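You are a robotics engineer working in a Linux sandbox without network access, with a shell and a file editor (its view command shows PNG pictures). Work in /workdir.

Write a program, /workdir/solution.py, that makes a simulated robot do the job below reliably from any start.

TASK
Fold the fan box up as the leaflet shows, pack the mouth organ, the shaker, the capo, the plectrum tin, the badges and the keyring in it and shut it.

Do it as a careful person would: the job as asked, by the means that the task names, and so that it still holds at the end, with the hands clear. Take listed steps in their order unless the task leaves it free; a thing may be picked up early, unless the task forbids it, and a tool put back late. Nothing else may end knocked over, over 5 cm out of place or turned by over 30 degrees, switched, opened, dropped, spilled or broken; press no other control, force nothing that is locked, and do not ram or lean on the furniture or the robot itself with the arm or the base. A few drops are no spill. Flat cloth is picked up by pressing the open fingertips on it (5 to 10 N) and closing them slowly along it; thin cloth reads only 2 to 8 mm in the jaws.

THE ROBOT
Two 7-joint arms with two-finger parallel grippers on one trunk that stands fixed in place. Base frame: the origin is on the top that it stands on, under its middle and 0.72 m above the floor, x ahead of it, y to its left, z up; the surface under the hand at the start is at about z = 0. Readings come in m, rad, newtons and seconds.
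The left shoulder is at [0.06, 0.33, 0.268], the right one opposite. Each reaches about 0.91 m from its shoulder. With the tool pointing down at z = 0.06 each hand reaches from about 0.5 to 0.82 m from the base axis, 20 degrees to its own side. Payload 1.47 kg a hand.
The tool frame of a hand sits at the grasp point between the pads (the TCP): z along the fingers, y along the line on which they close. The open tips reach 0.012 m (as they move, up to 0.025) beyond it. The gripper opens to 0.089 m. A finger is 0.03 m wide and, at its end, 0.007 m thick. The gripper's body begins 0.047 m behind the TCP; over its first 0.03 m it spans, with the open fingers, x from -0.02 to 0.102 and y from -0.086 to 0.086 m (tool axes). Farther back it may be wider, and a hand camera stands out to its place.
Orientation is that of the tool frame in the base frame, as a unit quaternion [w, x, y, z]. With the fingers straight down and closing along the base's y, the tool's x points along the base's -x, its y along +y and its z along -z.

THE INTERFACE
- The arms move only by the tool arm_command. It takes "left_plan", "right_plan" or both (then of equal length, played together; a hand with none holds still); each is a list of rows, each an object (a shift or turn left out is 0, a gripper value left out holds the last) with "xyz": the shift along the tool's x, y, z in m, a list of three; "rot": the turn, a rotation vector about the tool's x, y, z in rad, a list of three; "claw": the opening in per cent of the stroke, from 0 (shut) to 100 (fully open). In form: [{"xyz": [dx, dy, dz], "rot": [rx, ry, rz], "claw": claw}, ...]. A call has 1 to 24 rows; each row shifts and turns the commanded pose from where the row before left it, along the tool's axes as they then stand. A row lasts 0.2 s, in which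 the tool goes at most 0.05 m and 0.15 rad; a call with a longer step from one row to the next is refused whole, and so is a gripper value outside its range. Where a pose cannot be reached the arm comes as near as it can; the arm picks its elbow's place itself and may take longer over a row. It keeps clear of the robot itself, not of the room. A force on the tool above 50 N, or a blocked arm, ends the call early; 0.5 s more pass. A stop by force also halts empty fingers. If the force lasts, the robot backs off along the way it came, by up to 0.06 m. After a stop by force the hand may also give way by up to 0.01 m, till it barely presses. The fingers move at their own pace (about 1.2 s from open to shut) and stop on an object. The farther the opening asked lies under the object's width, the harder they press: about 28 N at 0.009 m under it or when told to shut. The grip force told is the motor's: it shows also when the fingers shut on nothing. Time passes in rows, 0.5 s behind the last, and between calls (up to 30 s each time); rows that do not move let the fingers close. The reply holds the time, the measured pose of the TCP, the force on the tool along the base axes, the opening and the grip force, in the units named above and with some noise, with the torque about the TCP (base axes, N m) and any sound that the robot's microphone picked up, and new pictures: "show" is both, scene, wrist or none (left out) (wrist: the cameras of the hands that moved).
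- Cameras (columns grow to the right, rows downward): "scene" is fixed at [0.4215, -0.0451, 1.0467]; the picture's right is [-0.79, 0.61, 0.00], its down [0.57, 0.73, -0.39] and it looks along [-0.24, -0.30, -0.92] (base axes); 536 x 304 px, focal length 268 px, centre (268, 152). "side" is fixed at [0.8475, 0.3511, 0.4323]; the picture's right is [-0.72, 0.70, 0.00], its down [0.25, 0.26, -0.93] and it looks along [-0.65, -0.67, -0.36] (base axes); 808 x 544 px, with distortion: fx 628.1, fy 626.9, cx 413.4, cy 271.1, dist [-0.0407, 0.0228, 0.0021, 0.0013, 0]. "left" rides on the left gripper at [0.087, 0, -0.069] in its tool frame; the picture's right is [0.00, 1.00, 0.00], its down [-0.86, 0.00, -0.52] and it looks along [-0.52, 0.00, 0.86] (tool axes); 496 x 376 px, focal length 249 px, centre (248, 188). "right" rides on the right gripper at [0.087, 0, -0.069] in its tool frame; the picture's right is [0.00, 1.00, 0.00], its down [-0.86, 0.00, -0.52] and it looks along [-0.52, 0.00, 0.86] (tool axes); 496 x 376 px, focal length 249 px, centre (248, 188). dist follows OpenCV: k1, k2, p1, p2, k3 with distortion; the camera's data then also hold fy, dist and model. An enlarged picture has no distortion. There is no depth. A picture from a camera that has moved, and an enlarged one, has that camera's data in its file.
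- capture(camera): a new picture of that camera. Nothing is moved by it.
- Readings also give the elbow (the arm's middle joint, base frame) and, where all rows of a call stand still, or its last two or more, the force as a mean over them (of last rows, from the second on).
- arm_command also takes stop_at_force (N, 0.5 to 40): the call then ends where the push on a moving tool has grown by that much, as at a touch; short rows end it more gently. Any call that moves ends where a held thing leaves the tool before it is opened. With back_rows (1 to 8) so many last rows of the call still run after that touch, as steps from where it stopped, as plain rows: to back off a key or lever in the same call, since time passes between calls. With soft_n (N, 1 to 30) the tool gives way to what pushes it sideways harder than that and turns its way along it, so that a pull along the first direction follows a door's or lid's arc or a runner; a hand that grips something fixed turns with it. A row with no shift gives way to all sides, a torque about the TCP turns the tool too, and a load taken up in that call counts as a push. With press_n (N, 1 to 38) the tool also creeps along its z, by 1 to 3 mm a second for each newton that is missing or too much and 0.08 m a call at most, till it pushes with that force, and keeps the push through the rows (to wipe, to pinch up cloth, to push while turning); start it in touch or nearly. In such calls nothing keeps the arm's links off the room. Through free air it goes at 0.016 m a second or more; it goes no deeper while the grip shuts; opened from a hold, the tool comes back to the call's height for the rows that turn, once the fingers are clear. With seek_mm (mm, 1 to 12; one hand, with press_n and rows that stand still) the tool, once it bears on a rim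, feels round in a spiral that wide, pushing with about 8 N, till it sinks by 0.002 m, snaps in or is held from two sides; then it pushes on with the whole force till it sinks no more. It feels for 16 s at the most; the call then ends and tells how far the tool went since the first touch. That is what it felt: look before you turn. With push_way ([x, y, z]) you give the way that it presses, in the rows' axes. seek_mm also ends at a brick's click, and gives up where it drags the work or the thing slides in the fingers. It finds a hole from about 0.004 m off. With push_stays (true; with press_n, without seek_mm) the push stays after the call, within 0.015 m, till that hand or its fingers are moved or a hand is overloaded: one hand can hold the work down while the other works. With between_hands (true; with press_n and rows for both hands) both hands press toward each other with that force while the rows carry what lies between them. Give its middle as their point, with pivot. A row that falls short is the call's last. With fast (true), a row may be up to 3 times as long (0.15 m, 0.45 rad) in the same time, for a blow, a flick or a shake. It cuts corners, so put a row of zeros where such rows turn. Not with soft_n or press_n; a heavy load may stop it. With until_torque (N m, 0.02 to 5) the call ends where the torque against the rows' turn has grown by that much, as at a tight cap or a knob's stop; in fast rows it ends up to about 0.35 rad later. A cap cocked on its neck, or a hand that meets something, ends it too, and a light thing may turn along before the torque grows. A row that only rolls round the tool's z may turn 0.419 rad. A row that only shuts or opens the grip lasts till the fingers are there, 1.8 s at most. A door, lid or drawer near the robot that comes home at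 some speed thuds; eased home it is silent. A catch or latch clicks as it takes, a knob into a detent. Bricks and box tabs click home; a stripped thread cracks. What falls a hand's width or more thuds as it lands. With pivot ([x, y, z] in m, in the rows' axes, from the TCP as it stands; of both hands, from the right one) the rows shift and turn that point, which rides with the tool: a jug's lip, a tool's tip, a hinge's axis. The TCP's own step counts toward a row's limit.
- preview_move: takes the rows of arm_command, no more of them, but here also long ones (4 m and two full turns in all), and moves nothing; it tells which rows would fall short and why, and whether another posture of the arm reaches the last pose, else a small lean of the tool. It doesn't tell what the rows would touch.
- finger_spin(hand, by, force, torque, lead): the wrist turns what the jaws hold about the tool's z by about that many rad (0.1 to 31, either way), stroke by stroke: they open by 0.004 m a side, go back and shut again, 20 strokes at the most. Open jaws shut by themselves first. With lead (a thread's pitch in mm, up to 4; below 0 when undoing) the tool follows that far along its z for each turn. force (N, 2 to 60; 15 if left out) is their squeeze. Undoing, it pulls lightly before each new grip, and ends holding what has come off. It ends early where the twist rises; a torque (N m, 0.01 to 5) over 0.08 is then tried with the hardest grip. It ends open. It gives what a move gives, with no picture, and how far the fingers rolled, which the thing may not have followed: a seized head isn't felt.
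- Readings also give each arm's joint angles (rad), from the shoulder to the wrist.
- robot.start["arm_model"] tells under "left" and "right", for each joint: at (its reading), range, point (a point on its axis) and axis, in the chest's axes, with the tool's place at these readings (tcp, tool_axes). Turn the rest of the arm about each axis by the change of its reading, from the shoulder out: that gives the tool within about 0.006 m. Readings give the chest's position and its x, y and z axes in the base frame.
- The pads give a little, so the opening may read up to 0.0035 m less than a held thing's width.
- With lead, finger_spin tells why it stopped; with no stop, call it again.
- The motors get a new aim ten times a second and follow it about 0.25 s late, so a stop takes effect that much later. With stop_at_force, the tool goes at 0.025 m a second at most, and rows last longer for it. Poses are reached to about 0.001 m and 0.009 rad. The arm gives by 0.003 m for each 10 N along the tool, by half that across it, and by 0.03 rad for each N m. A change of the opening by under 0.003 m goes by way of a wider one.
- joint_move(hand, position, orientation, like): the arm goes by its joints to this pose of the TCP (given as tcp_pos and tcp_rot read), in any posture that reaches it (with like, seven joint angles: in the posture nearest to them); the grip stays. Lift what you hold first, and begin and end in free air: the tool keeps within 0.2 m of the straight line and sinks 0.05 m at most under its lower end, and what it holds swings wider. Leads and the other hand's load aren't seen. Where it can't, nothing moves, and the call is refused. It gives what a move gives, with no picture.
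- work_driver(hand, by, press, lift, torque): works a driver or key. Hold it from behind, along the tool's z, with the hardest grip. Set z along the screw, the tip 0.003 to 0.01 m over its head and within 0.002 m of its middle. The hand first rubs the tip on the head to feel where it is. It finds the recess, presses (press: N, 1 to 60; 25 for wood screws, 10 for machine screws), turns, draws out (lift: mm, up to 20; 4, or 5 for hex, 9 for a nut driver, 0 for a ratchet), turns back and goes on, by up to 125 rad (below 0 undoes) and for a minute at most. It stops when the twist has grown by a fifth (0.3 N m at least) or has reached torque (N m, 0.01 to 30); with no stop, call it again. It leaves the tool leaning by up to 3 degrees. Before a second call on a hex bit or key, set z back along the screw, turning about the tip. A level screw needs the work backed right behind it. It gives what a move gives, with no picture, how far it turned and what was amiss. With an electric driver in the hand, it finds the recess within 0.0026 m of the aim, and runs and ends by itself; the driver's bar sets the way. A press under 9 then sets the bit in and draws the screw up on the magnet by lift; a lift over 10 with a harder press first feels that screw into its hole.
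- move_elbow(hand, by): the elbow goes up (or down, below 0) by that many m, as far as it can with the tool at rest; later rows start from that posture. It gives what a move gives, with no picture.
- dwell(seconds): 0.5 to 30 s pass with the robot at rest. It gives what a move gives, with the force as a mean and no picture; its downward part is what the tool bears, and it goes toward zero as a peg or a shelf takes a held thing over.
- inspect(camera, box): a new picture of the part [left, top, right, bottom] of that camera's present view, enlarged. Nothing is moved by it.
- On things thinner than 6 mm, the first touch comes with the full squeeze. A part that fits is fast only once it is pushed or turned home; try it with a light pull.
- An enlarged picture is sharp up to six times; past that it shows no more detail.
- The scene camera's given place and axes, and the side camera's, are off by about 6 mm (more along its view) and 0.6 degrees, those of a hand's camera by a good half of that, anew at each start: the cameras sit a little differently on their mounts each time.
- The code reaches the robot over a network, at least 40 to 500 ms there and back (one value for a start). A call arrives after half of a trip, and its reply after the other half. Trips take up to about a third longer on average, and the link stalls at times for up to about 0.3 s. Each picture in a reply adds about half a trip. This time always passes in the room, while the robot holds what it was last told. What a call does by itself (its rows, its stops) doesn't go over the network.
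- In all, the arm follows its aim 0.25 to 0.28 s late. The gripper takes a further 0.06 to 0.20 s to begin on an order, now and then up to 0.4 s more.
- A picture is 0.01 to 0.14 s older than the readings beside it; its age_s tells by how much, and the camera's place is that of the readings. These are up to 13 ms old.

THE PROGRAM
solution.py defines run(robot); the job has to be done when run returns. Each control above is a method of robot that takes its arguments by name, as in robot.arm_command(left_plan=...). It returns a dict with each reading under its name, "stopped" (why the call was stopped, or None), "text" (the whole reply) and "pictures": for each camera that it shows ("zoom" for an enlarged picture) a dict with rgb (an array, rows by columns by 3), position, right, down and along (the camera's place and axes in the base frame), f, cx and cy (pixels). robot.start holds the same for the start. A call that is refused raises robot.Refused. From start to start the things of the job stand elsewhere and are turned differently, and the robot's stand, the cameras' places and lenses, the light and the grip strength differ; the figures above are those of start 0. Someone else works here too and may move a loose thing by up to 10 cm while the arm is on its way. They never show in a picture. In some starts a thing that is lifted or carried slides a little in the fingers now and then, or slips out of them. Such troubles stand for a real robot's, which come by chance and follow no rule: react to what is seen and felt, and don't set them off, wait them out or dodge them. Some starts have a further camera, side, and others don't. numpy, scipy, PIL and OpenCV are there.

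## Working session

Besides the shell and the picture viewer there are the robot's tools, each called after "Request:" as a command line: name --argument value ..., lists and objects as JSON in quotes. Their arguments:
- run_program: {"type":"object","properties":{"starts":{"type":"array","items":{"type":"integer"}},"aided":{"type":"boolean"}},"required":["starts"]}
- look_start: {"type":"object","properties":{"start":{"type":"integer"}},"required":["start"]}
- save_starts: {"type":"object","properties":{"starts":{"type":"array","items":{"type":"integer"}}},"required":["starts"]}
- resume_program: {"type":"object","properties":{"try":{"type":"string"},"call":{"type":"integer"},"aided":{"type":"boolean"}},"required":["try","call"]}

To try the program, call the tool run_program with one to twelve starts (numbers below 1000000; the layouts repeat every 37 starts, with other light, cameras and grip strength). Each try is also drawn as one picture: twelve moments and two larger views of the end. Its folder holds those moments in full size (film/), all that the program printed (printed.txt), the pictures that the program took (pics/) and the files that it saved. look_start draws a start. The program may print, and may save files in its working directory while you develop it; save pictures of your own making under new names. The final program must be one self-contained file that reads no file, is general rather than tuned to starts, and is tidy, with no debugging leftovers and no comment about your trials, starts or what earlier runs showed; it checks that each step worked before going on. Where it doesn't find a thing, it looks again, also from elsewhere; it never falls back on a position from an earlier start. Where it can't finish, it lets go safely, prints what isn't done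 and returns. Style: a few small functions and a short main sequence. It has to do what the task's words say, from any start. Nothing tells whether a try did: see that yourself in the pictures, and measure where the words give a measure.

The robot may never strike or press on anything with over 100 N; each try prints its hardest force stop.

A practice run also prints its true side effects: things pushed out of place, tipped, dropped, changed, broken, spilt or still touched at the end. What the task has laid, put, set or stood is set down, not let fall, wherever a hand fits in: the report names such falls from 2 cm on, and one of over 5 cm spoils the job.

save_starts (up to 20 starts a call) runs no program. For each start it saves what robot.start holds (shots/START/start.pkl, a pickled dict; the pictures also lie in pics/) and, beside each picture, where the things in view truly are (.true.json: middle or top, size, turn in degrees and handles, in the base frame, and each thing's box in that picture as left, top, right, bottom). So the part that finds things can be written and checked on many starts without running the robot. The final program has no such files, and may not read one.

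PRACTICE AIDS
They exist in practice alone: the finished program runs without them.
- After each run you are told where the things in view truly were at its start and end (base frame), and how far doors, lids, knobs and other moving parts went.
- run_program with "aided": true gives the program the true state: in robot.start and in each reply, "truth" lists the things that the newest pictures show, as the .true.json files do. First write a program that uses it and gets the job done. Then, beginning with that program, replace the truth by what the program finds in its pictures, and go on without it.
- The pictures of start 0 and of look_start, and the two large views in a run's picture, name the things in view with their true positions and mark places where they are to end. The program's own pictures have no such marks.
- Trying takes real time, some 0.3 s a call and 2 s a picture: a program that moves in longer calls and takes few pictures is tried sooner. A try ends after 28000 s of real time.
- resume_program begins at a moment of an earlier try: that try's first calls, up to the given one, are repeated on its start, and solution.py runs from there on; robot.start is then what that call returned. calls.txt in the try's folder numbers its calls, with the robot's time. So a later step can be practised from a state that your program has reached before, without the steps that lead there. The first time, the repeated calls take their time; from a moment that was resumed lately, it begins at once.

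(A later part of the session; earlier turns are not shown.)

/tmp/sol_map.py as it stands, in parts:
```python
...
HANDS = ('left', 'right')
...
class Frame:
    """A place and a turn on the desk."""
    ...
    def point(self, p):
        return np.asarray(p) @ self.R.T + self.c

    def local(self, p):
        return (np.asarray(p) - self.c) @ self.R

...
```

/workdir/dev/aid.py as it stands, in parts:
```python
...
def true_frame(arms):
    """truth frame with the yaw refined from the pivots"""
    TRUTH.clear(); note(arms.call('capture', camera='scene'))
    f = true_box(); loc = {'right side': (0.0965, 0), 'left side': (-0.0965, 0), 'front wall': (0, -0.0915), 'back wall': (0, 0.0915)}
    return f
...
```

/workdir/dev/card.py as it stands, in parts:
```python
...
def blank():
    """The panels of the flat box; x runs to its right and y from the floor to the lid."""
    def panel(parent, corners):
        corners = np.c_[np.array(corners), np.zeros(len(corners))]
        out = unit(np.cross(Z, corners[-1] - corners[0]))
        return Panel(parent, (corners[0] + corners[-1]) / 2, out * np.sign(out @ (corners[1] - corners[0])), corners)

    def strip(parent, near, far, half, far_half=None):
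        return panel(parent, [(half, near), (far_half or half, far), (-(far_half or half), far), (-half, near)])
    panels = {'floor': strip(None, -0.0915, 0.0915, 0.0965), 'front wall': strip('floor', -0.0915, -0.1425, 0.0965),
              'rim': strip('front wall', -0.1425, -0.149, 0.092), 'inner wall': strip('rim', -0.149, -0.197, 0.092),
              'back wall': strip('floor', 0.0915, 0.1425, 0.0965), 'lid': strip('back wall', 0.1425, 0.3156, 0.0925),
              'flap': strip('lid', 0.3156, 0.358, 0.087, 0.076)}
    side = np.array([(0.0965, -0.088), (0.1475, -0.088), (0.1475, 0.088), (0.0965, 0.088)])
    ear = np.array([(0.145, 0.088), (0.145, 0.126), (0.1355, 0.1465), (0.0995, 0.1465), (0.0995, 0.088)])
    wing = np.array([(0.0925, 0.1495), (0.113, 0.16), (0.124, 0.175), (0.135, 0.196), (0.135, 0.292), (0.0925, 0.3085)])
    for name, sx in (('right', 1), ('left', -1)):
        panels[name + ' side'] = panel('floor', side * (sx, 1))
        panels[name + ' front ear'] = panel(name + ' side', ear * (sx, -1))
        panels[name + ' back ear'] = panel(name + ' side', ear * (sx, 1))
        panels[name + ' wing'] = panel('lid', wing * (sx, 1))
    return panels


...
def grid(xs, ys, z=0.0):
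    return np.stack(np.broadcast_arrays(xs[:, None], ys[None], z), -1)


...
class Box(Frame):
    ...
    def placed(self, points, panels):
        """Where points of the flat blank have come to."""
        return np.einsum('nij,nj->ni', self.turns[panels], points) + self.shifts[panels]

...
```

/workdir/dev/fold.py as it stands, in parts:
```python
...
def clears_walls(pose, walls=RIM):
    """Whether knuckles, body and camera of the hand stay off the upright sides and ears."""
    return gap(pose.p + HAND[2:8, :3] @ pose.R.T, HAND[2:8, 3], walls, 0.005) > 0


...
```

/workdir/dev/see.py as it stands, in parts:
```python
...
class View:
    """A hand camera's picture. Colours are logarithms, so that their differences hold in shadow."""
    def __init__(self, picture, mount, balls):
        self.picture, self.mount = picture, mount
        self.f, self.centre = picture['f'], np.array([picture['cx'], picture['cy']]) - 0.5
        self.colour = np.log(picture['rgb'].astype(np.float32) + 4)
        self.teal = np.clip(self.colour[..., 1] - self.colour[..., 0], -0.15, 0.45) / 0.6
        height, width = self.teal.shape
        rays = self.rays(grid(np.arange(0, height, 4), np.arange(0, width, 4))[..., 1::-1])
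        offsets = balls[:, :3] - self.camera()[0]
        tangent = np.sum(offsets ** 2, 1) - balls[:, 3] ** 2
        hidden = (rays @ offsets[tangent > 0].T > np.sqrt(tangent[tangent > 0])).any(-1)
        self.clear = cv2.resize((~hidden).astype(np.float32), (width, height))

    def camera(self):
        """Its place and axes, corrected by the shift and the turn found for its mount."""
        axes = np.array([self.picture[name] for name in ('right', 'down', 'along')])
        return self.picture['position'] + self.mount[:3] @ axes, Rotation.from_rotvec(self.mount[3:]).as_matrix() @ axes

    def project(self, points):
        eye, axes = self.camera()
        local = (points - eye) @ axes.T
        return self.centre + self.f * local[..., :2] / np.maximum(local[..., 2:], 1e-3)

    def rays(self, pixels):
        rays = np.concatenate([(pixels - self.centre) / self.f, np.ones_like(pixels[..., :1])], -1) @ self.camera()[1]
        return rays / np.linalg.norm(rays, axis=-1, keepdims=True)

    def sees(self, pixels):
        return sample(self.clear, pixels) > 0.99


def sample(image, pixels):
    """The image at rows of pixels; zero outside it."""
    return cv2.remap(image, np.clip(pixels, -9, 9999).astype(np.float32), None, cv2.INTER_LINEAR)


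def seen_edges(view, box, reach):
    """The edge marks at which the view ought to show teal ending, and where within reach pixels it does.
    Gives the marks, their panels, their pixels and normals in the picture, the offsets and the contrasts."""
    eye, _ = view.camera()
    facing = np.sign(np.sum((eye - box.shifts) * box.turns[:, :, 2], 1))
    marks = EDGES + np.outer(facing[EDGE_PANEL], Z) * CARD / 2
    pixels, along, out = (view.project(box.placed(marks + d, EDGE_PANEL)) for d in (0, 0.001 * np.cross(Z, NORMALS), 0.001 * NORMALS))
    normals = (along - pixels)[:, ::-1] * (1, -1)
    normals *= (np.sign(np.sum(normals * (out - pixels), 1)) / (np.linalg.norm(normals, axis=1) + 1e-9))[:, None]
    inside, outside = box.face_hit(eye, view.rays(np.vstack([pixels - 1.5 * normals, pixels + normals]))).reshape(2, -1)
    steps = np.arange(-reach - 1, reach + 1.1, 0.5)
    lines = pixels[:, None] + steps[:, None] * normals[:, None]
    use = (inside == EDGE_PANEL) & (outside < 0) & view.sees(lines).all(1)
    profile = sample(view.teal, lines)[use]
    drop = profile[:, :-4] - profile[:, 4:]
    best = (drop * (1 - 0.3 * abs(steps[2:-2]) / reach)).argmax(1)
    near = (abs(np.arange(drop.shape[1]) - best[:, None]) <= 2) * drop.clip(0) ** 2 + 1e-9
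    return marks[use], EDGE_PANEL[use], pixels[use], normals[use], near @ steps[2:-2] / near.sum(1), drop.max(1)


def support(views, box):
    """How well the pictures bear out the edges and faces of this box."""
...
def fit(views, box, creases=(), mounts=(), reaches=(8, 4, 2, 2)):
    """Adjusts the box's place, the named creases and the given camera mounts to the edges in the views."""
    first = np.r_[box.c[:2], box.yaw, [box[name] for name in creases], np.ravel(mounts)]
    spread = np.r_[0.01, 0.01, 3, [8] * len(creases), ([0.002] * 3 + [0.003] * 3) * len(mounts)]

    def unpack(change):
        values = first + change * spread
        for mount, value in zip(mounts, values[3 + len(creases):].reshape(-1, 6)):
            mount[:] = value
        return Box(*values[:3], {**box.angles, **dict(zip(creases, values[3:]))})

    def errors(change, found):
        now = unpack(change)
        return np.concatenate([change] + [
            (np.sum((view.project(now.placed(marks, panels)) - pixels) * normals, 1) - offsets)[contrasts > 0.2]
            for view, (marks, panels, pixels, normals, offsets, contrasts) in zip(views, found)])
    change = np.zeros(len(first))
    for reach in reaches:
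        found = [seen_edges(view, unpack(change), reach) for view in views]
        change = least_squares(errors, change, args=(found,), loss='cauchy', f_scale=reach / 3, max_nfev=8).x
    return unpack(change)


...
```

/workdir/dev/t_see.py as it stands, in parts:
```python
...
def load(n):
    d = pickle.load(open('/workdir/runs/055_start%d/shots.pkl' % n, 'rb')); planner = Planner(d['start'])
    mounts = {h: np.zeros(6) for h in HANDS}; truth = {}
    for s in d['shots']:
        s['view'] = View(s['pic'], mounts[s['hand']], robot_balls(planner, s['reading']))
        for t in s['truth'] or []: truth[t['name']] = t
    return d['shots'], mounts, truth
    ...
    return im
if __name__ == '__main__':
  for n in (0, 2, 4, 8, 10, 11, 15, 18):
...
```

View /tmp/f8.png

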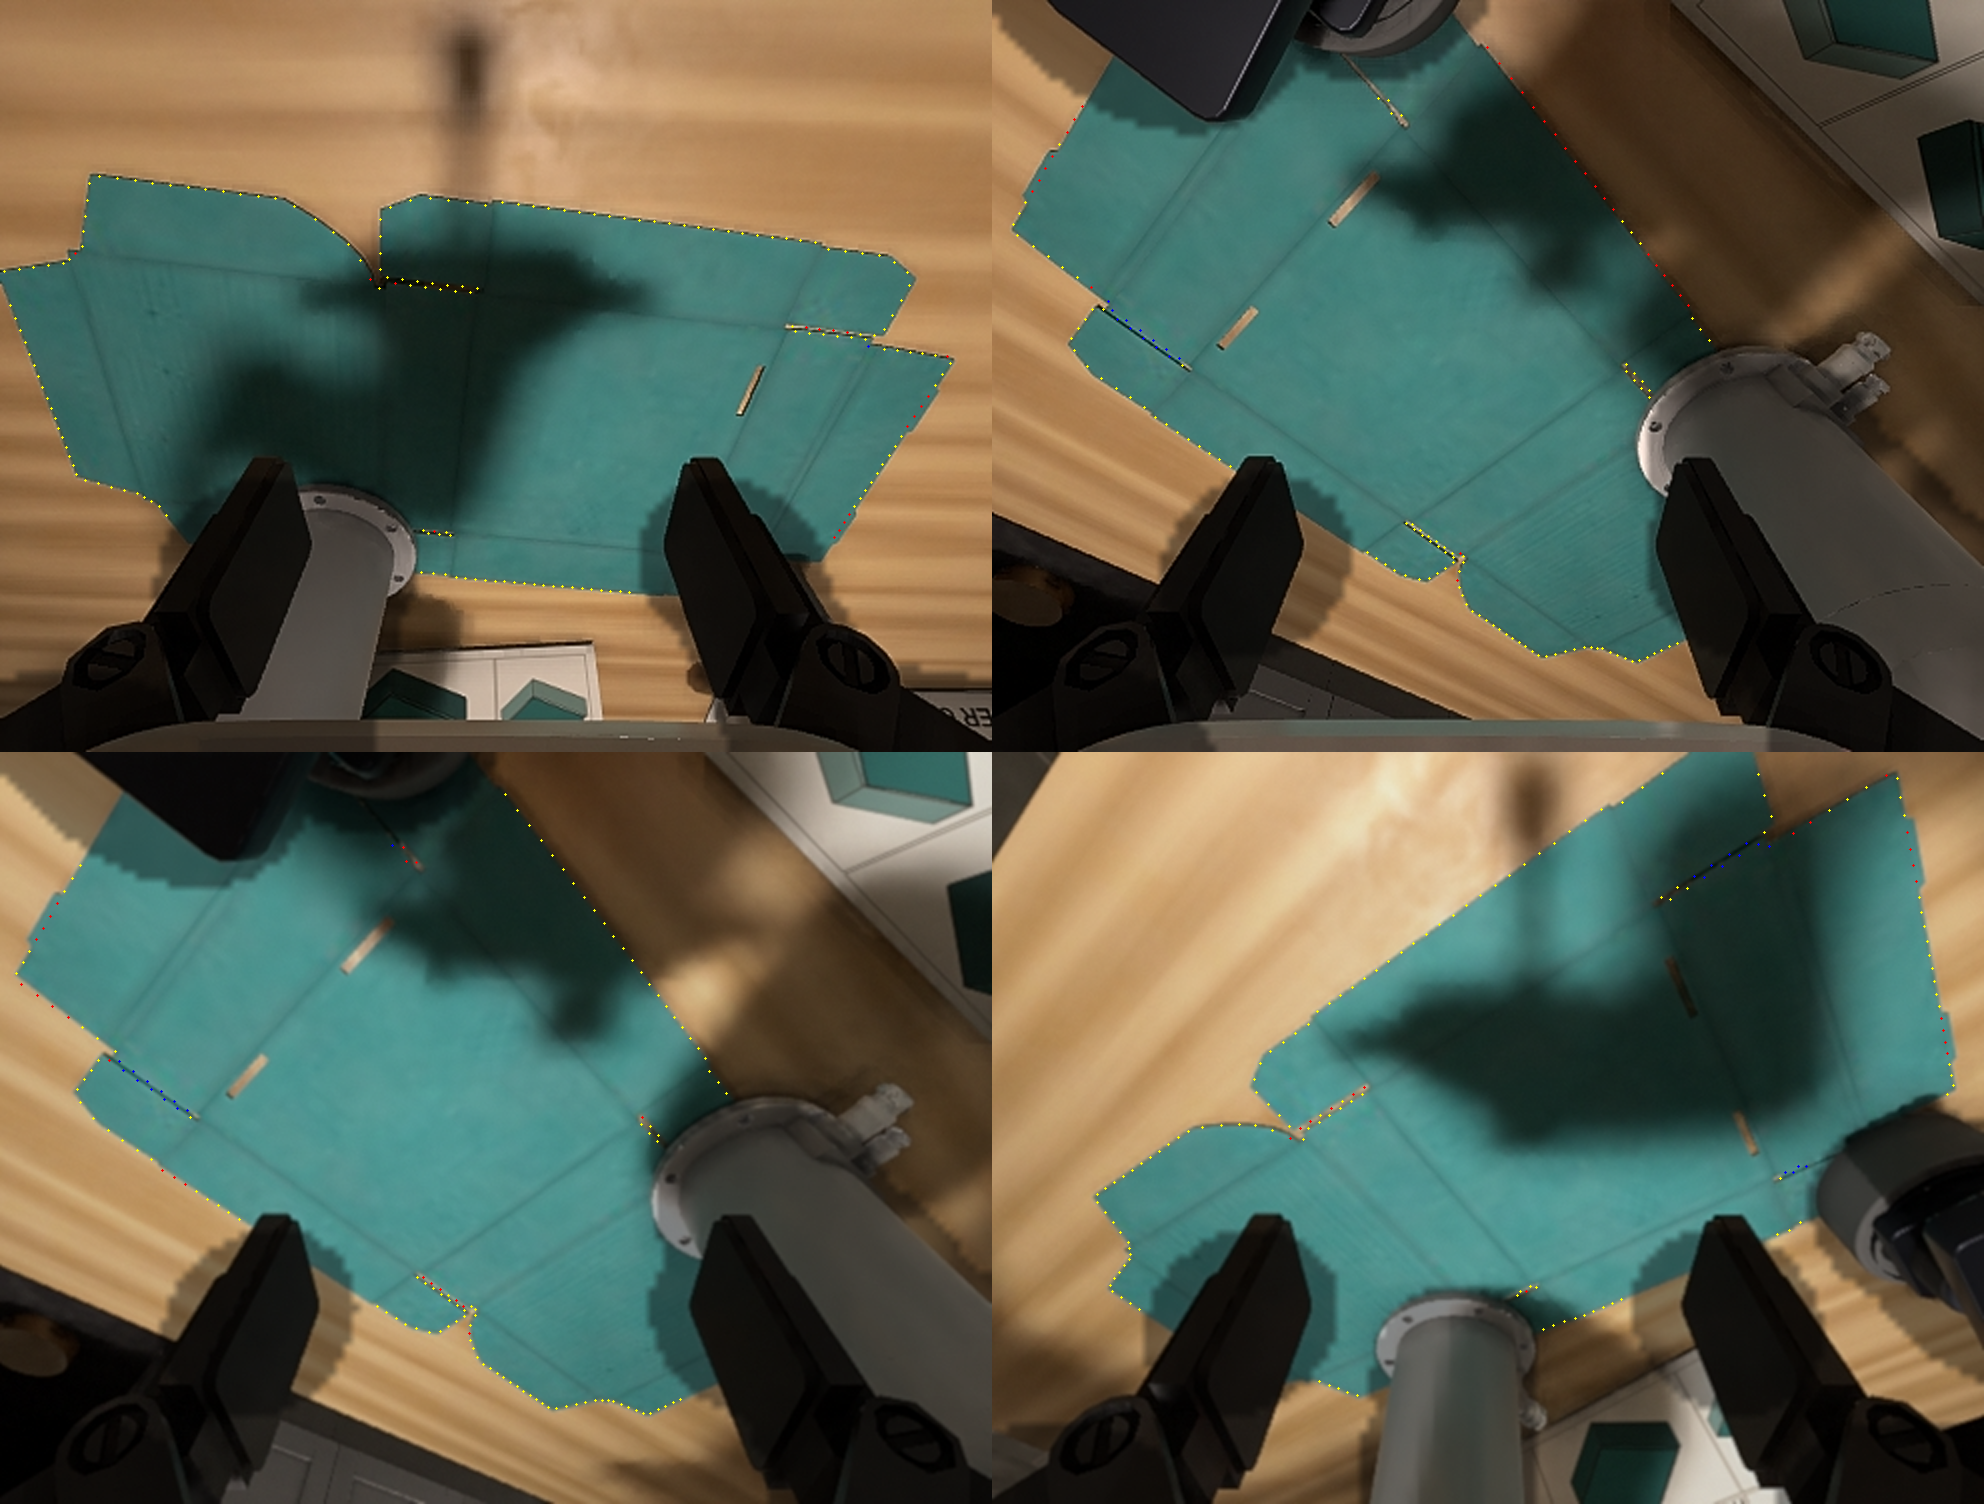

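```bash
cd /workdir; cat > /tmp/r.py <<'E'
exec(open('/workdir/dev/t_see.py').read().split("if __name__")[0])
import collections
acc=collections.defaultdict(list)
for n in (0, 2, 4, 8, 10, 11, 15, 18):
    shots, mounts, truth = load(n); t = truth['fan box']; views = [s['view'] for s in shots if s['tag'] != 'board']
    box = fit(views, Box(*t['centre'][:2], t['yaw']), mounts=list(mounts.values()), reaches=(10, 6, 3, 2, 2))
    P={k[8:]:box.local(v['pivot'])[:2]*1000 for k,v in truth.items() if 'pivot' in v and k.startswith('fan')}
    print(n, (box.local(t['centre'])[:2]*1000).round(1), {k:P[k].round(1).tolist() for k in ('right side','left side','front wall','back wall','lid flap') if k in P})
    for v in views[4:]:
        m,k,px,nn,off,c=seen_edges(v,box,3)
        d=np.linalg.norm(box.placed(m,k)-v.camera()[0],axis=1)
        for mm,kk,o,cc,dd in zip(m,k,off,c,d):
            if cc>0.4:
                i=np.argmin(np.linalg.norm(EDGES[:,:2]-mm[:2],axis=1)+(EDGE_PANEL!=kk)); N=NORMALS[i]*[np.sign(mm[0]),1,1]
                acc[NAMES[kk].replace('left ','').replace('right ',''),tuple(N[:2].round(2)+0)].append(o*dd/249.4*1000)
for k,v in sorted(acc.items()): print(k[0],[float(x) for x in k[1]],len(v),'%.2f %.2f'%(np.median(v),np.std(v)))
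E
OMP_NUM_THREADS=1 python3 /tmp/r.py
```

```text
0 [-0.6 -0.5] {'right side': [96.5, -0.5], 'left side': [-96.8, -0.0], 'front wall': [-0.4, -91.8], 'back wall': [0.1, 91.3]}
2 [-0.1 -0.6] {'right side': [96.4, -1.3], 'left side': [-96.8, -0.9], 'front wall': [-0.8, -92.0], 'back wall': [-0.4, 91.0], 'lid flap': [-0.4, 314.8]}
4 [0.7 0.2] {'right side': [96.9, 0.6], 'left side': [-95.9, 1.1], 'front wall': [0.2, -91.0], 'back wall': [0.3, 91.9], 'lid flap': [0.7, 315.9]}
8 [0.  2.2] {'right side': [96.7, 3.2], 'left side': [-96.7, 2.1], 'front wall': [0.5, -89.5], 'back wall': [-0.4, 93.8], 'lid flap': [-0.4, 318.6]}
10 [0.5 0.1] {'right side': [97.3, 0.4], 'left side': [-96.2, -0.2], 'front wall': [0.6, -91.6], 'back wall': [0.5, 91.8], 'lid flap': [0.7, 315.4]}
11 [-0.9 -0.2] {'right side': [95.4, 0.5], 'left side': [-98.1, 0.3], 'front wall': [-1.4, -91.3], 'back wall': [-1.2, 92.1], 'lid flap': [-1.5, 316.0]}
15 [-1.7 -0.4] {'right side': [95.4, -0.3], 'left side': [-97.8, -0.4], 'front wall': [-1.0, -91.4], 'back wall': [-1.5, 91.8]}
18 [2.1 0.8] {'right side': [97.8, 0.7], 'left side': [-94.5, 1.0], 'front wall': [1.5, -90.8], 'back wall': [1.8, 92.4], 'lid flap': [1.7, 316.0]}
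back ear [-1.0, 0.0] 472 -0.92 0.52
back ear [0.0, 1.0] 241 -0.12 0.56
back ear [0.91, 0.42] 119 0.23 0.45
back ear [1.0, 0.0] 293 0.12 0.48
back wall [0.0, 1.0] 20 0.64 0.67
back wall [1.0, 0.0] 430 -0.44 0.63
flap [0.0, 1.0] 534 0.29 0.62
flap [0.97, 0.25] 308 -0.26 0.68
floor [1.0, 0.0] 1 -1.07 0.00
front ear [-1.0, 0.0] 271 -1.31 0.75
front ear [0.0, -1.0] 229 0.34 1.05
front ear [0.91, -0.42] 103 0.56 1.10
front ear [1.0, 0.0] 247 0.08 0.62
front wall [0.0, -1.0] 10 0.30 0.63
front wall [1.0, 0.0] 194 0.68 0.62
inner wall [0.0, -1.0] 589 0.89 1.81
inner wall [1.0, 0.0] 307 -0.16 1.24
lid [0.0, 1.0] 65 0.30 0.66
lid [1.0, 0.0] 137 -0.11 0.79
side [1.0, 0.0] 1764 -0.58 0.52
wing [0.36, 0.93] 319 0.29 0.60
wing [0.46, -0.89] 129 0.67 0.55
wing [0.81, -0.59] 107 -0.66 0.57
wing [0.89, -0.46] 98 -0.59 0.52
wing [1.0, 0.0] 571 -0.34 0.48
```

```bash
cd /workdir; cat > /tmp/r.py <<'E'
exec(open('/workdir/dev/t_see.py').read().split("if __name__")[0])
src=open('/workdir/dev/see.py').read()
def true_frame(truth):
    loc={'right side':(0.0965,0),'left side':(-0.0965,0),'front wall':(0,-0.0915),'back wall':(0,0.0915),'lid':(0,0.1425),'lid flap':(0,0.3156)}
    A=np.array([loc[k] for k in loc if 'fan box '+k in truth]);B=np.array([truth['fan box '+k]['pivot'][:2] for k in loc if 'fan box '+k in truth])
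    t=truth['fan box']; r=least_squares(lambda v:(Frame(*v).point(np.c_[A,0*A[:,0]])[:,:2]-B).ravel(),[*t['centre'][:2],t['yaw']]); return Frame(*r.x)
data={n:load(n) for n in (0, 2, 4, 8, 10, 11, 15, 18)}
for name,s in (('base',src),('more',src.replace('max_nfev=8','max_nfev=30')),('bias',src.replace('near.sum(1), drop','near.sum(1) + 0.3, drop').replace('max_nfev=8','max_nfev=30')),
  ('half',src.replace("]]) - 0.5","]]) - 0.0").replace('max_nfev=8','max_nfev=30'))):
    exec(s); print(name)
    for n,(shots,mounts,truth) in data.items():
        T=true_frame(truth); views=[s['view'] for s in shots if s['tag']!='board']
        for v in views: v.centre=np.array([248.,188.])-(0 if name=='half' else 0.5)
        for m in mounts.values(): m[:]=0
        box = fit(views, Box(*T.c[:2], T.yaw), mounts=list(mounts.values()), reaches=(12, 8, 5, 3, 2, 2, 2))
        print('  ',n,(box.c-T.c)[:2].round(4)*1000, round(box.yaw-T.yaw,2), round(support(views,box)), *[m*1000 for m in (x.round(4) for x in mounts.values())], [int(np.degrees(np.arctan2(*v.picture['right'][1::-1]))) for v in views[4:]])
E
OMP_NUM_THREADS=1 python3 /tmp/r.py
```

```text
base
   0 [-0.1  0.4] 0.02 753 [-0.1  0.6 -3.1  1.4  3.  -0.3] [ 0.2  2.8  4.1  1.1  0.4 -0.8] [-9, 129, -110, -90, 69, -110]
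   2 [0.3 0.8] 0.04 780 [ 2.9 -1.6 -5.   5.8  1.7  3.8] [ 0.4 -2.2 -2.8  0.9  1.  -4.2] [-89, 110, -109, -70, 29, -170]
   4 [0.1 0.7] 0.08 784 [-0.7 -1.6  3.6 -0.7  4.   2.5] [-2.9 -0.   8.1  2.7 -4.5  0.2] [-70, 110, -109, -90, 49, -170]
   8 [-0.3 -2.5] -0.16 636 [ 4.   2.2 -5.9 -0.6  6.6 -2.7] [-2.8 -0.1 -0.7  5.8 -4.  -2.8] [-89, 130, -129, -89, 130, -129]
   10 [ 0.5 -0.2] -0.02 799 [ 2.  -1.   1.4  2.6  1.5  8.6] [ 3.6 -2.7  1.7  8.8  0.9  0.3] [-90, 89, -109, -90, 69, -150]
   11 [ 1.4 -0.1] -0.01 799 [ 2.8 -3.3  1.2 -2.4 -1.4  3.1] [ -0.5   0.8 -10.4   0.7   3.7  -3.8] [-69, 109, -110, -90, 49, -170]
   15 [-1.2  0.1] -0.06 583 [ 1.3 -2.5 14.2  0.   2.3 -3.6] [ 3.   0.3 -9.2 -2.   8.  -4. ] [-89, 70, -110, -90, 109, -109]
   18 [-1.5 -0.9] 0.03 665 [ 2.4  0.2  1.5  8.8 -2.9 -8.1] [ 2.4  2.1  3.4 -2.5  0.1 -1.1] [-49, 89, -110, -70, 90, -109]
more
   0 [-0.1  0.4] 0.02 753 [-0.1  0.6 -3.1  1.4  3.  -0.3] [ 0.2  2.8  4.1  1.1  0.4 -0.8] [-9, 129, -110, -90, 69, -110]
   2 [0.3 0.8] 0.04 780 [ 2.9 -1.6 -5.   5.8  1.7  3.8] [ 0.4 -2.2 -2.8  0.9  1.  -4.2] [-89, 110, -109, -70, 29, -170]
   4 [0.1 0.7] 0.08 784 [-0.7 -1.6  3.6 -0.7  4.   2.5] [-2.9 -0.   8.1  2.7 -4.5  0.2] [-70, 110, -109, -90, 49, -170]
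   8 [-0.3 -2.5] -0.16 636 [ 4.   2.2 -5.9 -0.6  6.6 -2.7] [-2.8 -0.1 -0.7  5.8 -4.  -2.8] [-89, 130, -129, -89, 130, -129]
   10 [ 0.5 -0.2] -0.02 799 [ 2.  -1.   1.4  2.6  1.5  8.6] [ 3.6 -2.7  1.7  8.8  0.9  0.3] [-90, 89, -109, -90, 69, -150]
   11 [ 1.4 -0.1] -0.01 799 [ 2.8 -3.3  1.2 -2.4 -1.4  3.1] [ -0.5   0.8 -10.4   0.7   3.7  -3.8] [-69, 109, -110, -90, 49, -170]
   15 [-1.2  0.1] -0.06 583 [ 1.3 -2.5 14.2  0.   2.3 -3.6] [ 3.   0.3 -9.2 -2.   8.  -4. ] [-89, 70, -110, -90, 109, -109]
   18 [-1.5 -0.9] 0.03 665 [ 2.4  0.2  1.5  8.8 -2.9 -8.1] [ 2.4  2.1  3.4 -2.5  0.1 -1.1] [-49, 89, -110, -70, 90, -109]
bias
   0 [-0.1  0.3] -0.01 759 [ 0.5  0.8 -2.5  1.   4.1 -0.5] [-0.3  3.2  4.9  0.4 -0.8 -1.6] [-9, 129, -110, -90, 69, -110]
   2 [0.3 1. ] 0.06 789 [ 2.7 -1.3 -4.2  5.3  1.5  4.1] [ 0.4 -1.7 -2.1 -0.4  1.3 -3.5] [-89, 110, -109, -70, 29, -170]
   4 [0.2 0.6] 0.03 795 [-0.7 -1.5  4.3 -0.6  4.   1.7] [-2.9  0.1  8.8  2.3 -4.8 -0.2] [-70, 110, -109, -90, 49, -170]
   8 [-0.1 -2.4] -0.12 641 [ 3.9  2.2 -5.4 -0.6  6.6 -1.8] [-3.3  0.2 -0.1  4.7 -4.8 -2. ] [-89, 130, -129, -89, 130, -129]
   10 [ 0.5 -0.2] -0.03 810 [ 2.2 -0.6  2.   1.6  1.9  8.3] [ 3.3 -2.3  2.3  8.2  0.5  0. ] [-90, 89, -109, -90, 69, -150]
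   11 [ 1.3 -0.2] -0.06 803 [ 2.9 -3.2  1.8 -2.6 -1.3  2.7] [-0.6  1.3 -9.5 -0.2  3.6 -4.3] [-69, 109, -110, -90, 49, -170]
   15 [-1.   0.1] -0.07 583 [ 1.7 -2.9 15.   0.7  2.7 -4. ] [ 2.4  0.4 -8.7 -2.1  7.2 -4.5] [-89, 70, -110, -90, 109, -109]
   18 [-1.4 -0.8] 0.07 674 [ 2.4  0.7  2.1  7.8 -2.9 -7.7] [ 2.3  2.5  4.  -3.3 -0.3 -0.4] [-49, 89, -110, -70, 90, -109]
half
   0 [-0.1  0.4] 0.04 752 [ 0.2  0.8 -3.2  2.6  2.1 -0.3] [ 0.3  3.2  4.   2.2 -0.9 -0.4] [-9, 129, -110, -90, 69, -110]
   2 [0.3 0.9] 0.08 780 [ 3.2 -1.4 -5.   7.2  0.9  4.7] [ 0.7 -1.7 -2.9  1.4  0.1 -3.6] [-89, 110, -109, -70, 29, -170]
   4 [0.1 0.7] 0.1 783 [-0.4 -1.5  3.6  0.8  3.   3. ] [-2.6  0.3  8.   3.4 -5.4  0.8] [-70, 110, -109, -90, 49, -170]
   8 [-0.3 -2.6] -0.11 634 [ 4.2  2.5 -6.   0.4  5.4 -1.9] [-2.5  0.2 -0.8  6.4 -4.9 -2.2] [-89, 130, -129, -89, 130, -129]
   10 [ 0.5 -0.2] 0.01 799 [ 2.4 -0.7  1.4  3.6  0.9  9.2] [ 3.9 -2.4  1.7  9.8  0.2  0.7] [-90, 89, -109, -90, 69, -150]
   11 [ 1.4 -0.1] 0.04 799 [ 3.2 -3.1  1.2 -1.4 -2.1  3.9] [ -0.2   1.3 -10.4   1.3   2.7  -2.9] [-69, 109, -110, -90, 49, -170]
   15 [-1.2  0. ] -0.03 584 [ 1.7 -2.4 14.2  1.6  1.8 -3.2] [ 3.4  0.4 -9.2 -0.7  7.4 -3.4] [-89, 70, -110, -90, 109, -109]
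   18 [-1.5 -0.8] 0.04 665 [ 2.6  0.6  1.3  9.7 -3.6 -8. ] [ 2.7  2.4  3.4 -1.4 -0.7 -0.6] [-49, 89, -110, -70, 90, -109]
```

```bash
cd /workdir; cat > /tmp/r2.py <<'E'
exec(open('/tmp/r.py').read().split("for name,s in")[0])
for name,s in (('focal',src.replace("self.f * local","self.f * (1 + self.mount[6]) * local").replace("/ self.f,","/ self.f / (1 + self.mount[6]),").replace("self.mount[3:]","self.mount[3:6]").replace("[0.003] * 3)","[0.003] * 3 + [0.01])").replace("reshape(-1, 6)","reshape(-1, 7)")),
   ('fixed',src.replace("np.r_[0.01, 0.01, 3,","np.r_[1e-6, 1e-6, 1e-6,"))):
    exec(s); print(name)
    for n,(shots,mounts,truth) in data.items():
        T=true_frame(truth); mounts={h:np.zeros(7 if name=='focal' else 6) for h in HANDS}
        views=[View(x['pic'],mounts[x['hand']],np.zeros((1,4))) for x in shots if x['tag']!='board']
        for v,x in zip(views,shots): pass
        for v,x in zip(views,[x for x in shots if x['tag']!='board']): v.clear=x['view'].clear
        box = fit(views, Box(*T.c[:2], T.yaw), mounts=list(mounts.values()), reaches=(12, 8, 5, 3, 2, 2, 2))
        print('  ',n,(box.c-T.c)[:2].round(4)*1000, round(box.yaw-T.yaw,2), round(support(views,box)), *[m*1000 for m in (x.round(4) for x in mounts.values())])
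        if name=='fixed':
            exec(src); print('      ',[((fit([v],box).c-T.c)[:2]*1000).round(1).tolist() for v in views]); exec(s)
E
OMP_NUM_THREADS=1 python3 /tmp/r2.py
```

```text
focal
   0 [-0.1  0.3] 0.04 755 [-0.1  0.4 -2.1  1.7  3.1 -0.3 -2.9] [ -0.1   4.6   8.6  -3.1  -0.2  -0.4 -13.3]
   2 [0.2 0.9] 0.1 779 [ 2.6 -0.9 -2.4  3.7  1.1  5.  -8.2] [ 0.2 -1.8  0.2 -0.4  0.7 -3.  -9.1]
   4 [-0.   0.7] 0.08 791 [-1.1 -1.8  6.9 -0.3  3.1  2.2 -9.5] [-3.   0.3 10.2  1.6 -4.9  0.3 -6.5]
   8 [-0.3 -2.5] -0.11 638 [ 3.8  2.6 -4.1 -2.1  6.1 -1.9 -5.9] [-3.   0.   0.1  5.2 -4.6 -2.  -2.8]
   10 [ 0.4 -0.1] -0.01 802 [ 2.3 -0.6  3.   1.4  2.   8.6 -5.1] [  2.8  -2.4   5.1   7.9  -0.9   0.7 -10.2]
   11 [ 1.3 -0.2] 0.01 804 [ 2.9 -2.8  3.5 -4.1 -1.4  3.4 -7.4] [-1.3  1.  -7.   0.3  1.8 -3.6 -9.3]
   15 [-1.2  0.1] -0.04 585 [ 1.1 -2.6 13.3  0.6  1.8 -3.2  3.4] [ 2.8  0.4 -8.9 -2.4  7.7 -3.7 -0.9]
   18 [-1.6 -0.9] 0.03 666 [ 2.6  0.4  2.7  8.3 -2.2 -7.9 -4.1] [ 2.3  2.4  4.6 -3.4 -0.4 -0.8 -3.7]
fixed
   0 [0. 0.] -0.0 750 [ 0.1  1.  -3.2  0.3  3.4 -0.6] [ 0.2  3.2  4.3  0.6  0.4 -1.2]
       [[-0.2, 0.6], [-0.3, 0.1], [0.2, -0.3], [-0.0, -0.4], [-0.5, 0.7], [-0.3, 0.6], [0.1, 0.4], [0.7, -0.2], [0.2, 0.1], [0.8, -0.3]]
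   2 [0. 0.] -0.0 771 [ 3.9 -1.3 -5.2  5.3  3.   2.8] [ 0.3 -2.  -2.3  0.9  0.2 -4.9]
       [[-0.4, 0.8], [-0.1, 1.6], [0.0, 0.0], [0.1, 0.5], [0.2, 0.3], [-0.3, 1.1], [-0.1, 0.2], [-0.0, 0.2], [0.7, 0.4], [0.4, 0.2]]
   4 [0. 0.] 0.0 777 [ 0.4 -0.6  3.2 -3.2  5.7  1.5] [-2.5 -0.3  8.1  3.5 -4.2 -0.6]
       [[-0.7, 1.3], [0.1, 1.0], [0.4, 1.0], [-0.7, 0.2], [0.8, 0.3], [0.2, 1.2], [0.6, -0.8], [0.2, 0.0], [0.3, 0.6], [0.4, -0.2]]
   8 [ 0. -0.] -0.0 565 [ 5.4  0.7 -4.7  4.1 12.2  1.3] [-4.2  2.8 -3.2 -1.1 -7.7 -1.2]
       [[0.1, -4.7], [-0.1, -0.2], [-0.2, -1.7], [-0.6, -0.7], [-0.1, -1.7], [1.1, -2.2], [-0.1, -0.5], [-0.4, -0.4], [-0.5, -3.8], [-0.4, -5.0]]
   10 [ 0. -0.] 0.0 791 [ 1.7 -0.4  1.6  1.5  0.8  8.6] [ 3.7 -1.8  1.9  7.1  1.2  0.8]
       [[0.6, -0.5], [-0.8, 0.4], [0.1, -0.8], [-0.2, -0.0], [0.5, 0.4], [0.6, 0.4], [0.2, 0.1], [0.4, -0.4], [0.8, -0.8], [0.0, -0.7]]
   11 [ 0. -0.] -0.0 738 [ 3.6 -1.5  1.5 -5.2 -0.2  1.1] [ 1.5  1.1 -9.7  0.8  8.1 -2.4]
       [[1.5, 0.4], [0.7, 0.6], [4.4, -0.8], [0.2, -0.5], [0.7, -0.5], [2.0, 0.2], [0.4, -0.3], [1.1, -1.2], [1.6, -1.0], [1.1, -1.9]]
   15 [-0.  0.] -0.0 557 [ 1.9 -3.1 13.9 -0.6  4.  -2.9] [ 1.  -0.8 -9.6 -1.1  4.5 -4.5]
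       [[-1.7, 1.2], [-0.2, -0.6], [1.1, 1.0], [-0.3, 0.7], [-0.4, 0.3], [-2.1, -0.3], [-0.3, -0.4], [-0.3, 0.6], [-1.7, 0.6], [-0.2, -0.0]]
   18 [-0. -0.] 0.0 601 [ 3.5 -2.   0.7 11.6  0.2 -8.4] [ 1.3  0.6  2.9 -0.9 -1.9 -1.8]
       [[0.3, -2.5], [-1.8, -0.9], [-1.5, -0.7], [-2.1, -0.5], [-0.5, 0.4], [-2.8, -1.1], [0.1, -1.9], [-0.5, -0.1], [-1.7, -0.3], [-0.0, -0.8]]
```

```bash
cd /workdir; python3 - <<'E'
import pickle, numpy as np
for n in (8,11,18):
    d=pickle.load(open('runs/055_start%d/shots.pkl'%n,'rb'))
    print(n,[ [t['centre'][:2] for t in s['truth'] if t['name']=='fan box'] for s in d['shots']], d['start']['chest position'], d['start']['chest axes'])
E
cat /tmp/map2.log; python3 -c "
import pickle; print(len(pickle.load(open('/tmp/map2.pkl','rb'))))"
```

```text
8 [[[0.159, 0.137]], [[0.159, 0.137]], [[0.159, 0.137]], [[0.159, 0.137]], [[0.159, 0.137]], [[0.159, 0.137]], [[0.159, 0.137]], [[0.159, 0.137]], [[0.159, 0.137]], [[0.159, 0.137]], [[0.159, 0.137]]] [-0.0001, 0.0, 0.2681] [[1.0, 0.0, 0.0], [0.0, 1.0, 0.0], [0.0, 0.0, 1.0]]
11 [[[0.255, 0.014]], [[0.255, 0.014]], [[0.255, 0.014]], [[0.255, 0.014]], [[0.255, 0.014]], [[0.255, 0.014]], [[0.255, 0.014]], [[0.255, 0.014]], [[0.255, 0.014]], [[0.255, 0.014]], [[0.255, 0.014]]] [0.0, 0.0002, 0.2679] [[1.0, 0.0, 0.0], [0.0, 1.0, 0.0], [0.0, 0.0, 1.0]]
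18 [[[0.163, -0.13]], [[0.163, -0.13]], [[0.163, -0.13]], [[0.163, -0.13]], [[0.163, -0.13]], [[0.163, -0.13]], [[0.163, -0.13]], [[0.163, -0.13]], [[0.163, -0.13]], [[0.163, -0.13]], [[0.163, -0.13]]] [0.0001, 0.0001, 0.268] [[1.0, 0.0, 0.0], [0.0, 1.0, 0.0], [0.0, 0.0, 1.0]]
182
```

```bash
cd /workdir; cat > /tmp/d.py <<'E'
exec(open('/workdir/dev/t_see.py').read().split("if __name__")[0])
P=grid(np.arange(-0.2,0.75,0.005),np.arange(-0.85,0.85,0.005))
rows=[]
for n in (0, 2, 4, 8, 10, 11, 15, 18):
    shots, mounts, truth = load(n); t = truth['fan box']; views = [s['view'] for s in shots]
    box = Box(*t['centre'][:2], t['yaw'])
    ring=box.placed(EDGES+0.02*NORMALS,EDGE_PANEL)[None]
    best=np.full(P.shape[:2],9.); col=np.zeros(P.shape)
    for h in HANDS:
        vs=[s['view'] for s in shots if s['hand']==h]
        def chroma(v): return cv2.blur(v.colour[...,::2]-v.colour[...,1:2],(3,3))
        c=np.vstack([sample(chroma(v),v.project(ring))[v.sees(v.project(ring))&(sample(v.teal,v.project(ring))<0)] for v in vs]); wood=np.median(c,0)
        print(n,h,wood.round(2),c.std(0).round(2))
        for v in vs:
            px=v.project(P); d=np.where(v.sees(px),np.linalg.norm(sample(chroma(v),px)-wood,axis=-1),9); m=d<best; best[m]=d[m]; col[m]=sample(v.picture['rgb'],px)[m]
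    rows.append(np.hstack([col.astype(np.uint8)[::-1,::-1],np.repeat(np.clip(best*500,0,255).astype(np.uint8)[::-1,::-1,None],3,2)]))
Image.fromarray(np.vstack([np.hstack(rows[i:i+2]) for i in range(0,8,2)])).resize((2040,1140)).save('/tmp/desk.png')
E
OMP_NUM_THREADS=1 python3 /tmp/d.py
```

```text
0 left [ 0.25 -0.45] [0.06 0.09]
0 right [ 0.25 -0.45] [0.06 0.08]
2 left [ 0.32 -0.48] [0.07 0.11]
2 right [ 0.24 -0.41] [0.09 0.08]
4 left [ 0.33 -0.45] [0.07 0.1 ]
4 right [ 0.27 -0.41] [0.05 0.07]
8 left [ 0.27 -0.39] [0.06 0.09]
8 right [ 0.22 -0.36] [0.05 0.07]
10 left [ 0.29 -0.46] [0.06 0.1 ]
10 right [ 0.3  -0.45] [0.06 0.09]
11 left [ 0.25 -0.45] [0.07 0.1 ]
11 right [ 0.26 -0.44] [0.08 0.13]
15 left [ 0.24 -0.4 ] [0.1  0.15]
15 right [ 0.26 -0.39] [0.09 0.14]
18 left [ 0.35 -0.46] [0.07 0.09]
18 right [ 0.3  -0.41] [0.06 0.08]
```

View /tmp/desk.png

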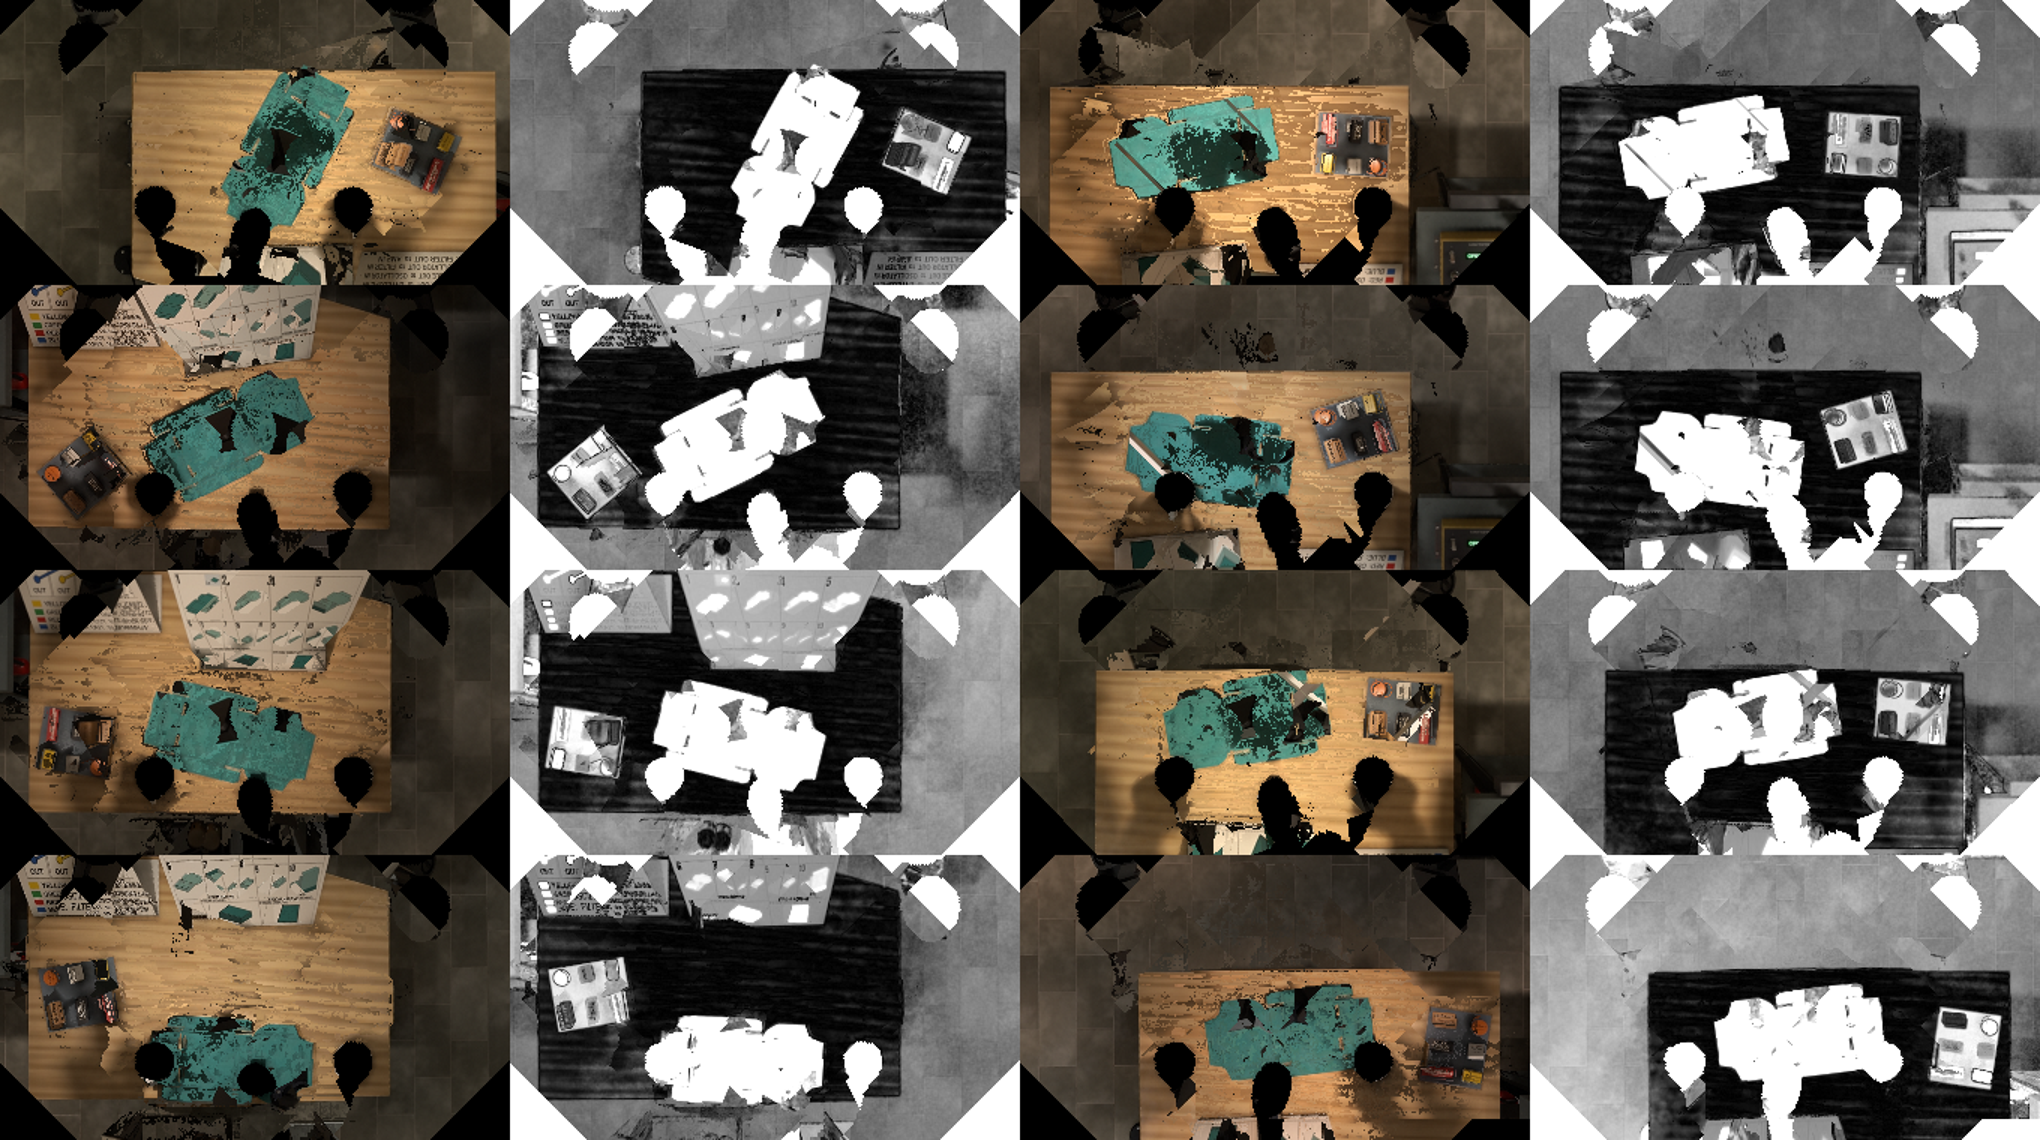

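```bash
cd /workdir; cat > /tmp/i.py <<'E'
exec(open('/workdir/dev/t_see.py').read().split("if __name__")[0])
import collections
acc=collections.defaultdict(list); ims=[]
def chroma(v): return cv2.blur(v.colour[...,::2]-v.colour[...,1:2],(3,3))
for n in (0, 2, 4, 8, 10, 11, 15, 18):
    shots, mounts, truth = load(n); t = truth['fan box']
    box = Box(*t['centre'][:2], t['yaw']); ring=box.placed(EDGES+0.02*NORMALS,EDGE_PANEL)[None]
    s=[s for s in shots if s['tag']=='board'][0]; v=s['view']; vs=[x['view'] for x in shots if x['hand']==s['hand']]
    wood=np.median(np.vstack([sample(chroma(u),u.project(ring))[u.sees(u.project(ring))&(sample(u.teal,u.project(ring))<0)] for u in vs]),0)
    ims.append(v.picture['rgb'])
    for name in ('mouth organ','shaker','capo','plectrum tin','badges','keyring'):
        t=truth[name]; f=Frame(*t['centre'][:2],t['yaw']); L,W,H=t['size']
        P=f.point(grid(np.linspace(-.35,.35,15)*L,np.linspace(-.35,.35,9)*W,0.008+H)); px=v.project(P)
        if not v.sees(px).all(): continue
        Q=v.project(f.point(grid(np.linspace(-.35,.35,15)*L,np.array([-1,1])*(W/2+0.012),0.008)))
        acc[name].append([*(np.median(sample(chroma(v),px).reshape(-1,2),0)-wood+(0.27,-0.43)), np.median(sample(v.colour[...,1],px))-np.median(sample(v.colour[...,1],Q)), np.exp(np.median(sample(v.colour[...,1],px)))])
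        acc['board'].append([*(np.median(sample(chroma(v),Q).reshape(-1,2),0)-wood+(0.27,-0.43)),0,np.exp(np.median(sample(v.colour[...,1],Q)))])
    P=v.project(box.placed(FACES,FACE_PANEL))
for k,a in acc.items(): a=np.array(a); print(k,len(a),a.mean(0).round(2),a.min(0).round(2),a.max(0).round(2))
Image.fromarray(np.vstack([np.hstack(ims[:4]),np.hstack(ims[4:])])).save('/tmp/b.png')
E
OMP_NUM_THREADS=1 python3 /tmp/i.py
```

```text
mouth organ 4 [ 0.9  -0.23 -0.18 45.97] [ 0.79 -0.35 -0.24 22.17] [ 1.   -0.15 -0.13 68.75]
board 37 [ 0.04 -0.05  0.   80.37] [-0.01 -0.31  0.   24.92] [  0.23   0.01   0.   146.29]
shaker 8 [ 0.38 -0.44  0.11 91.97] [ 0.29 -0.59 -0.2  30.64] [  0.46  -0.3    0.27 143.31]
capo 8 [ 0.14 -0.15 -0.3  63.38] [ 0.11 -0.21 -0.4  27.02] [ 0.2  -0.11 -0.18 88.94]
badges 3 [  0.5   -0.46   0.25 141.27] [  0.41  -0.57   0.19 130.48] [  0.58  -0.37   0.3  156.56]
keyring 8 [  0.11  -0.15   0.73 162.83] [ 0.05 -0.17  0.65 63.94] [  0.14  -0.12   0.91 254.09]
plectrum tin 6 [  0.27  -1.08   0.49 124.33] [ 0.12 -1.37  0.29 47.  ] [  0.33  -0.56   0.63 235.27]
```

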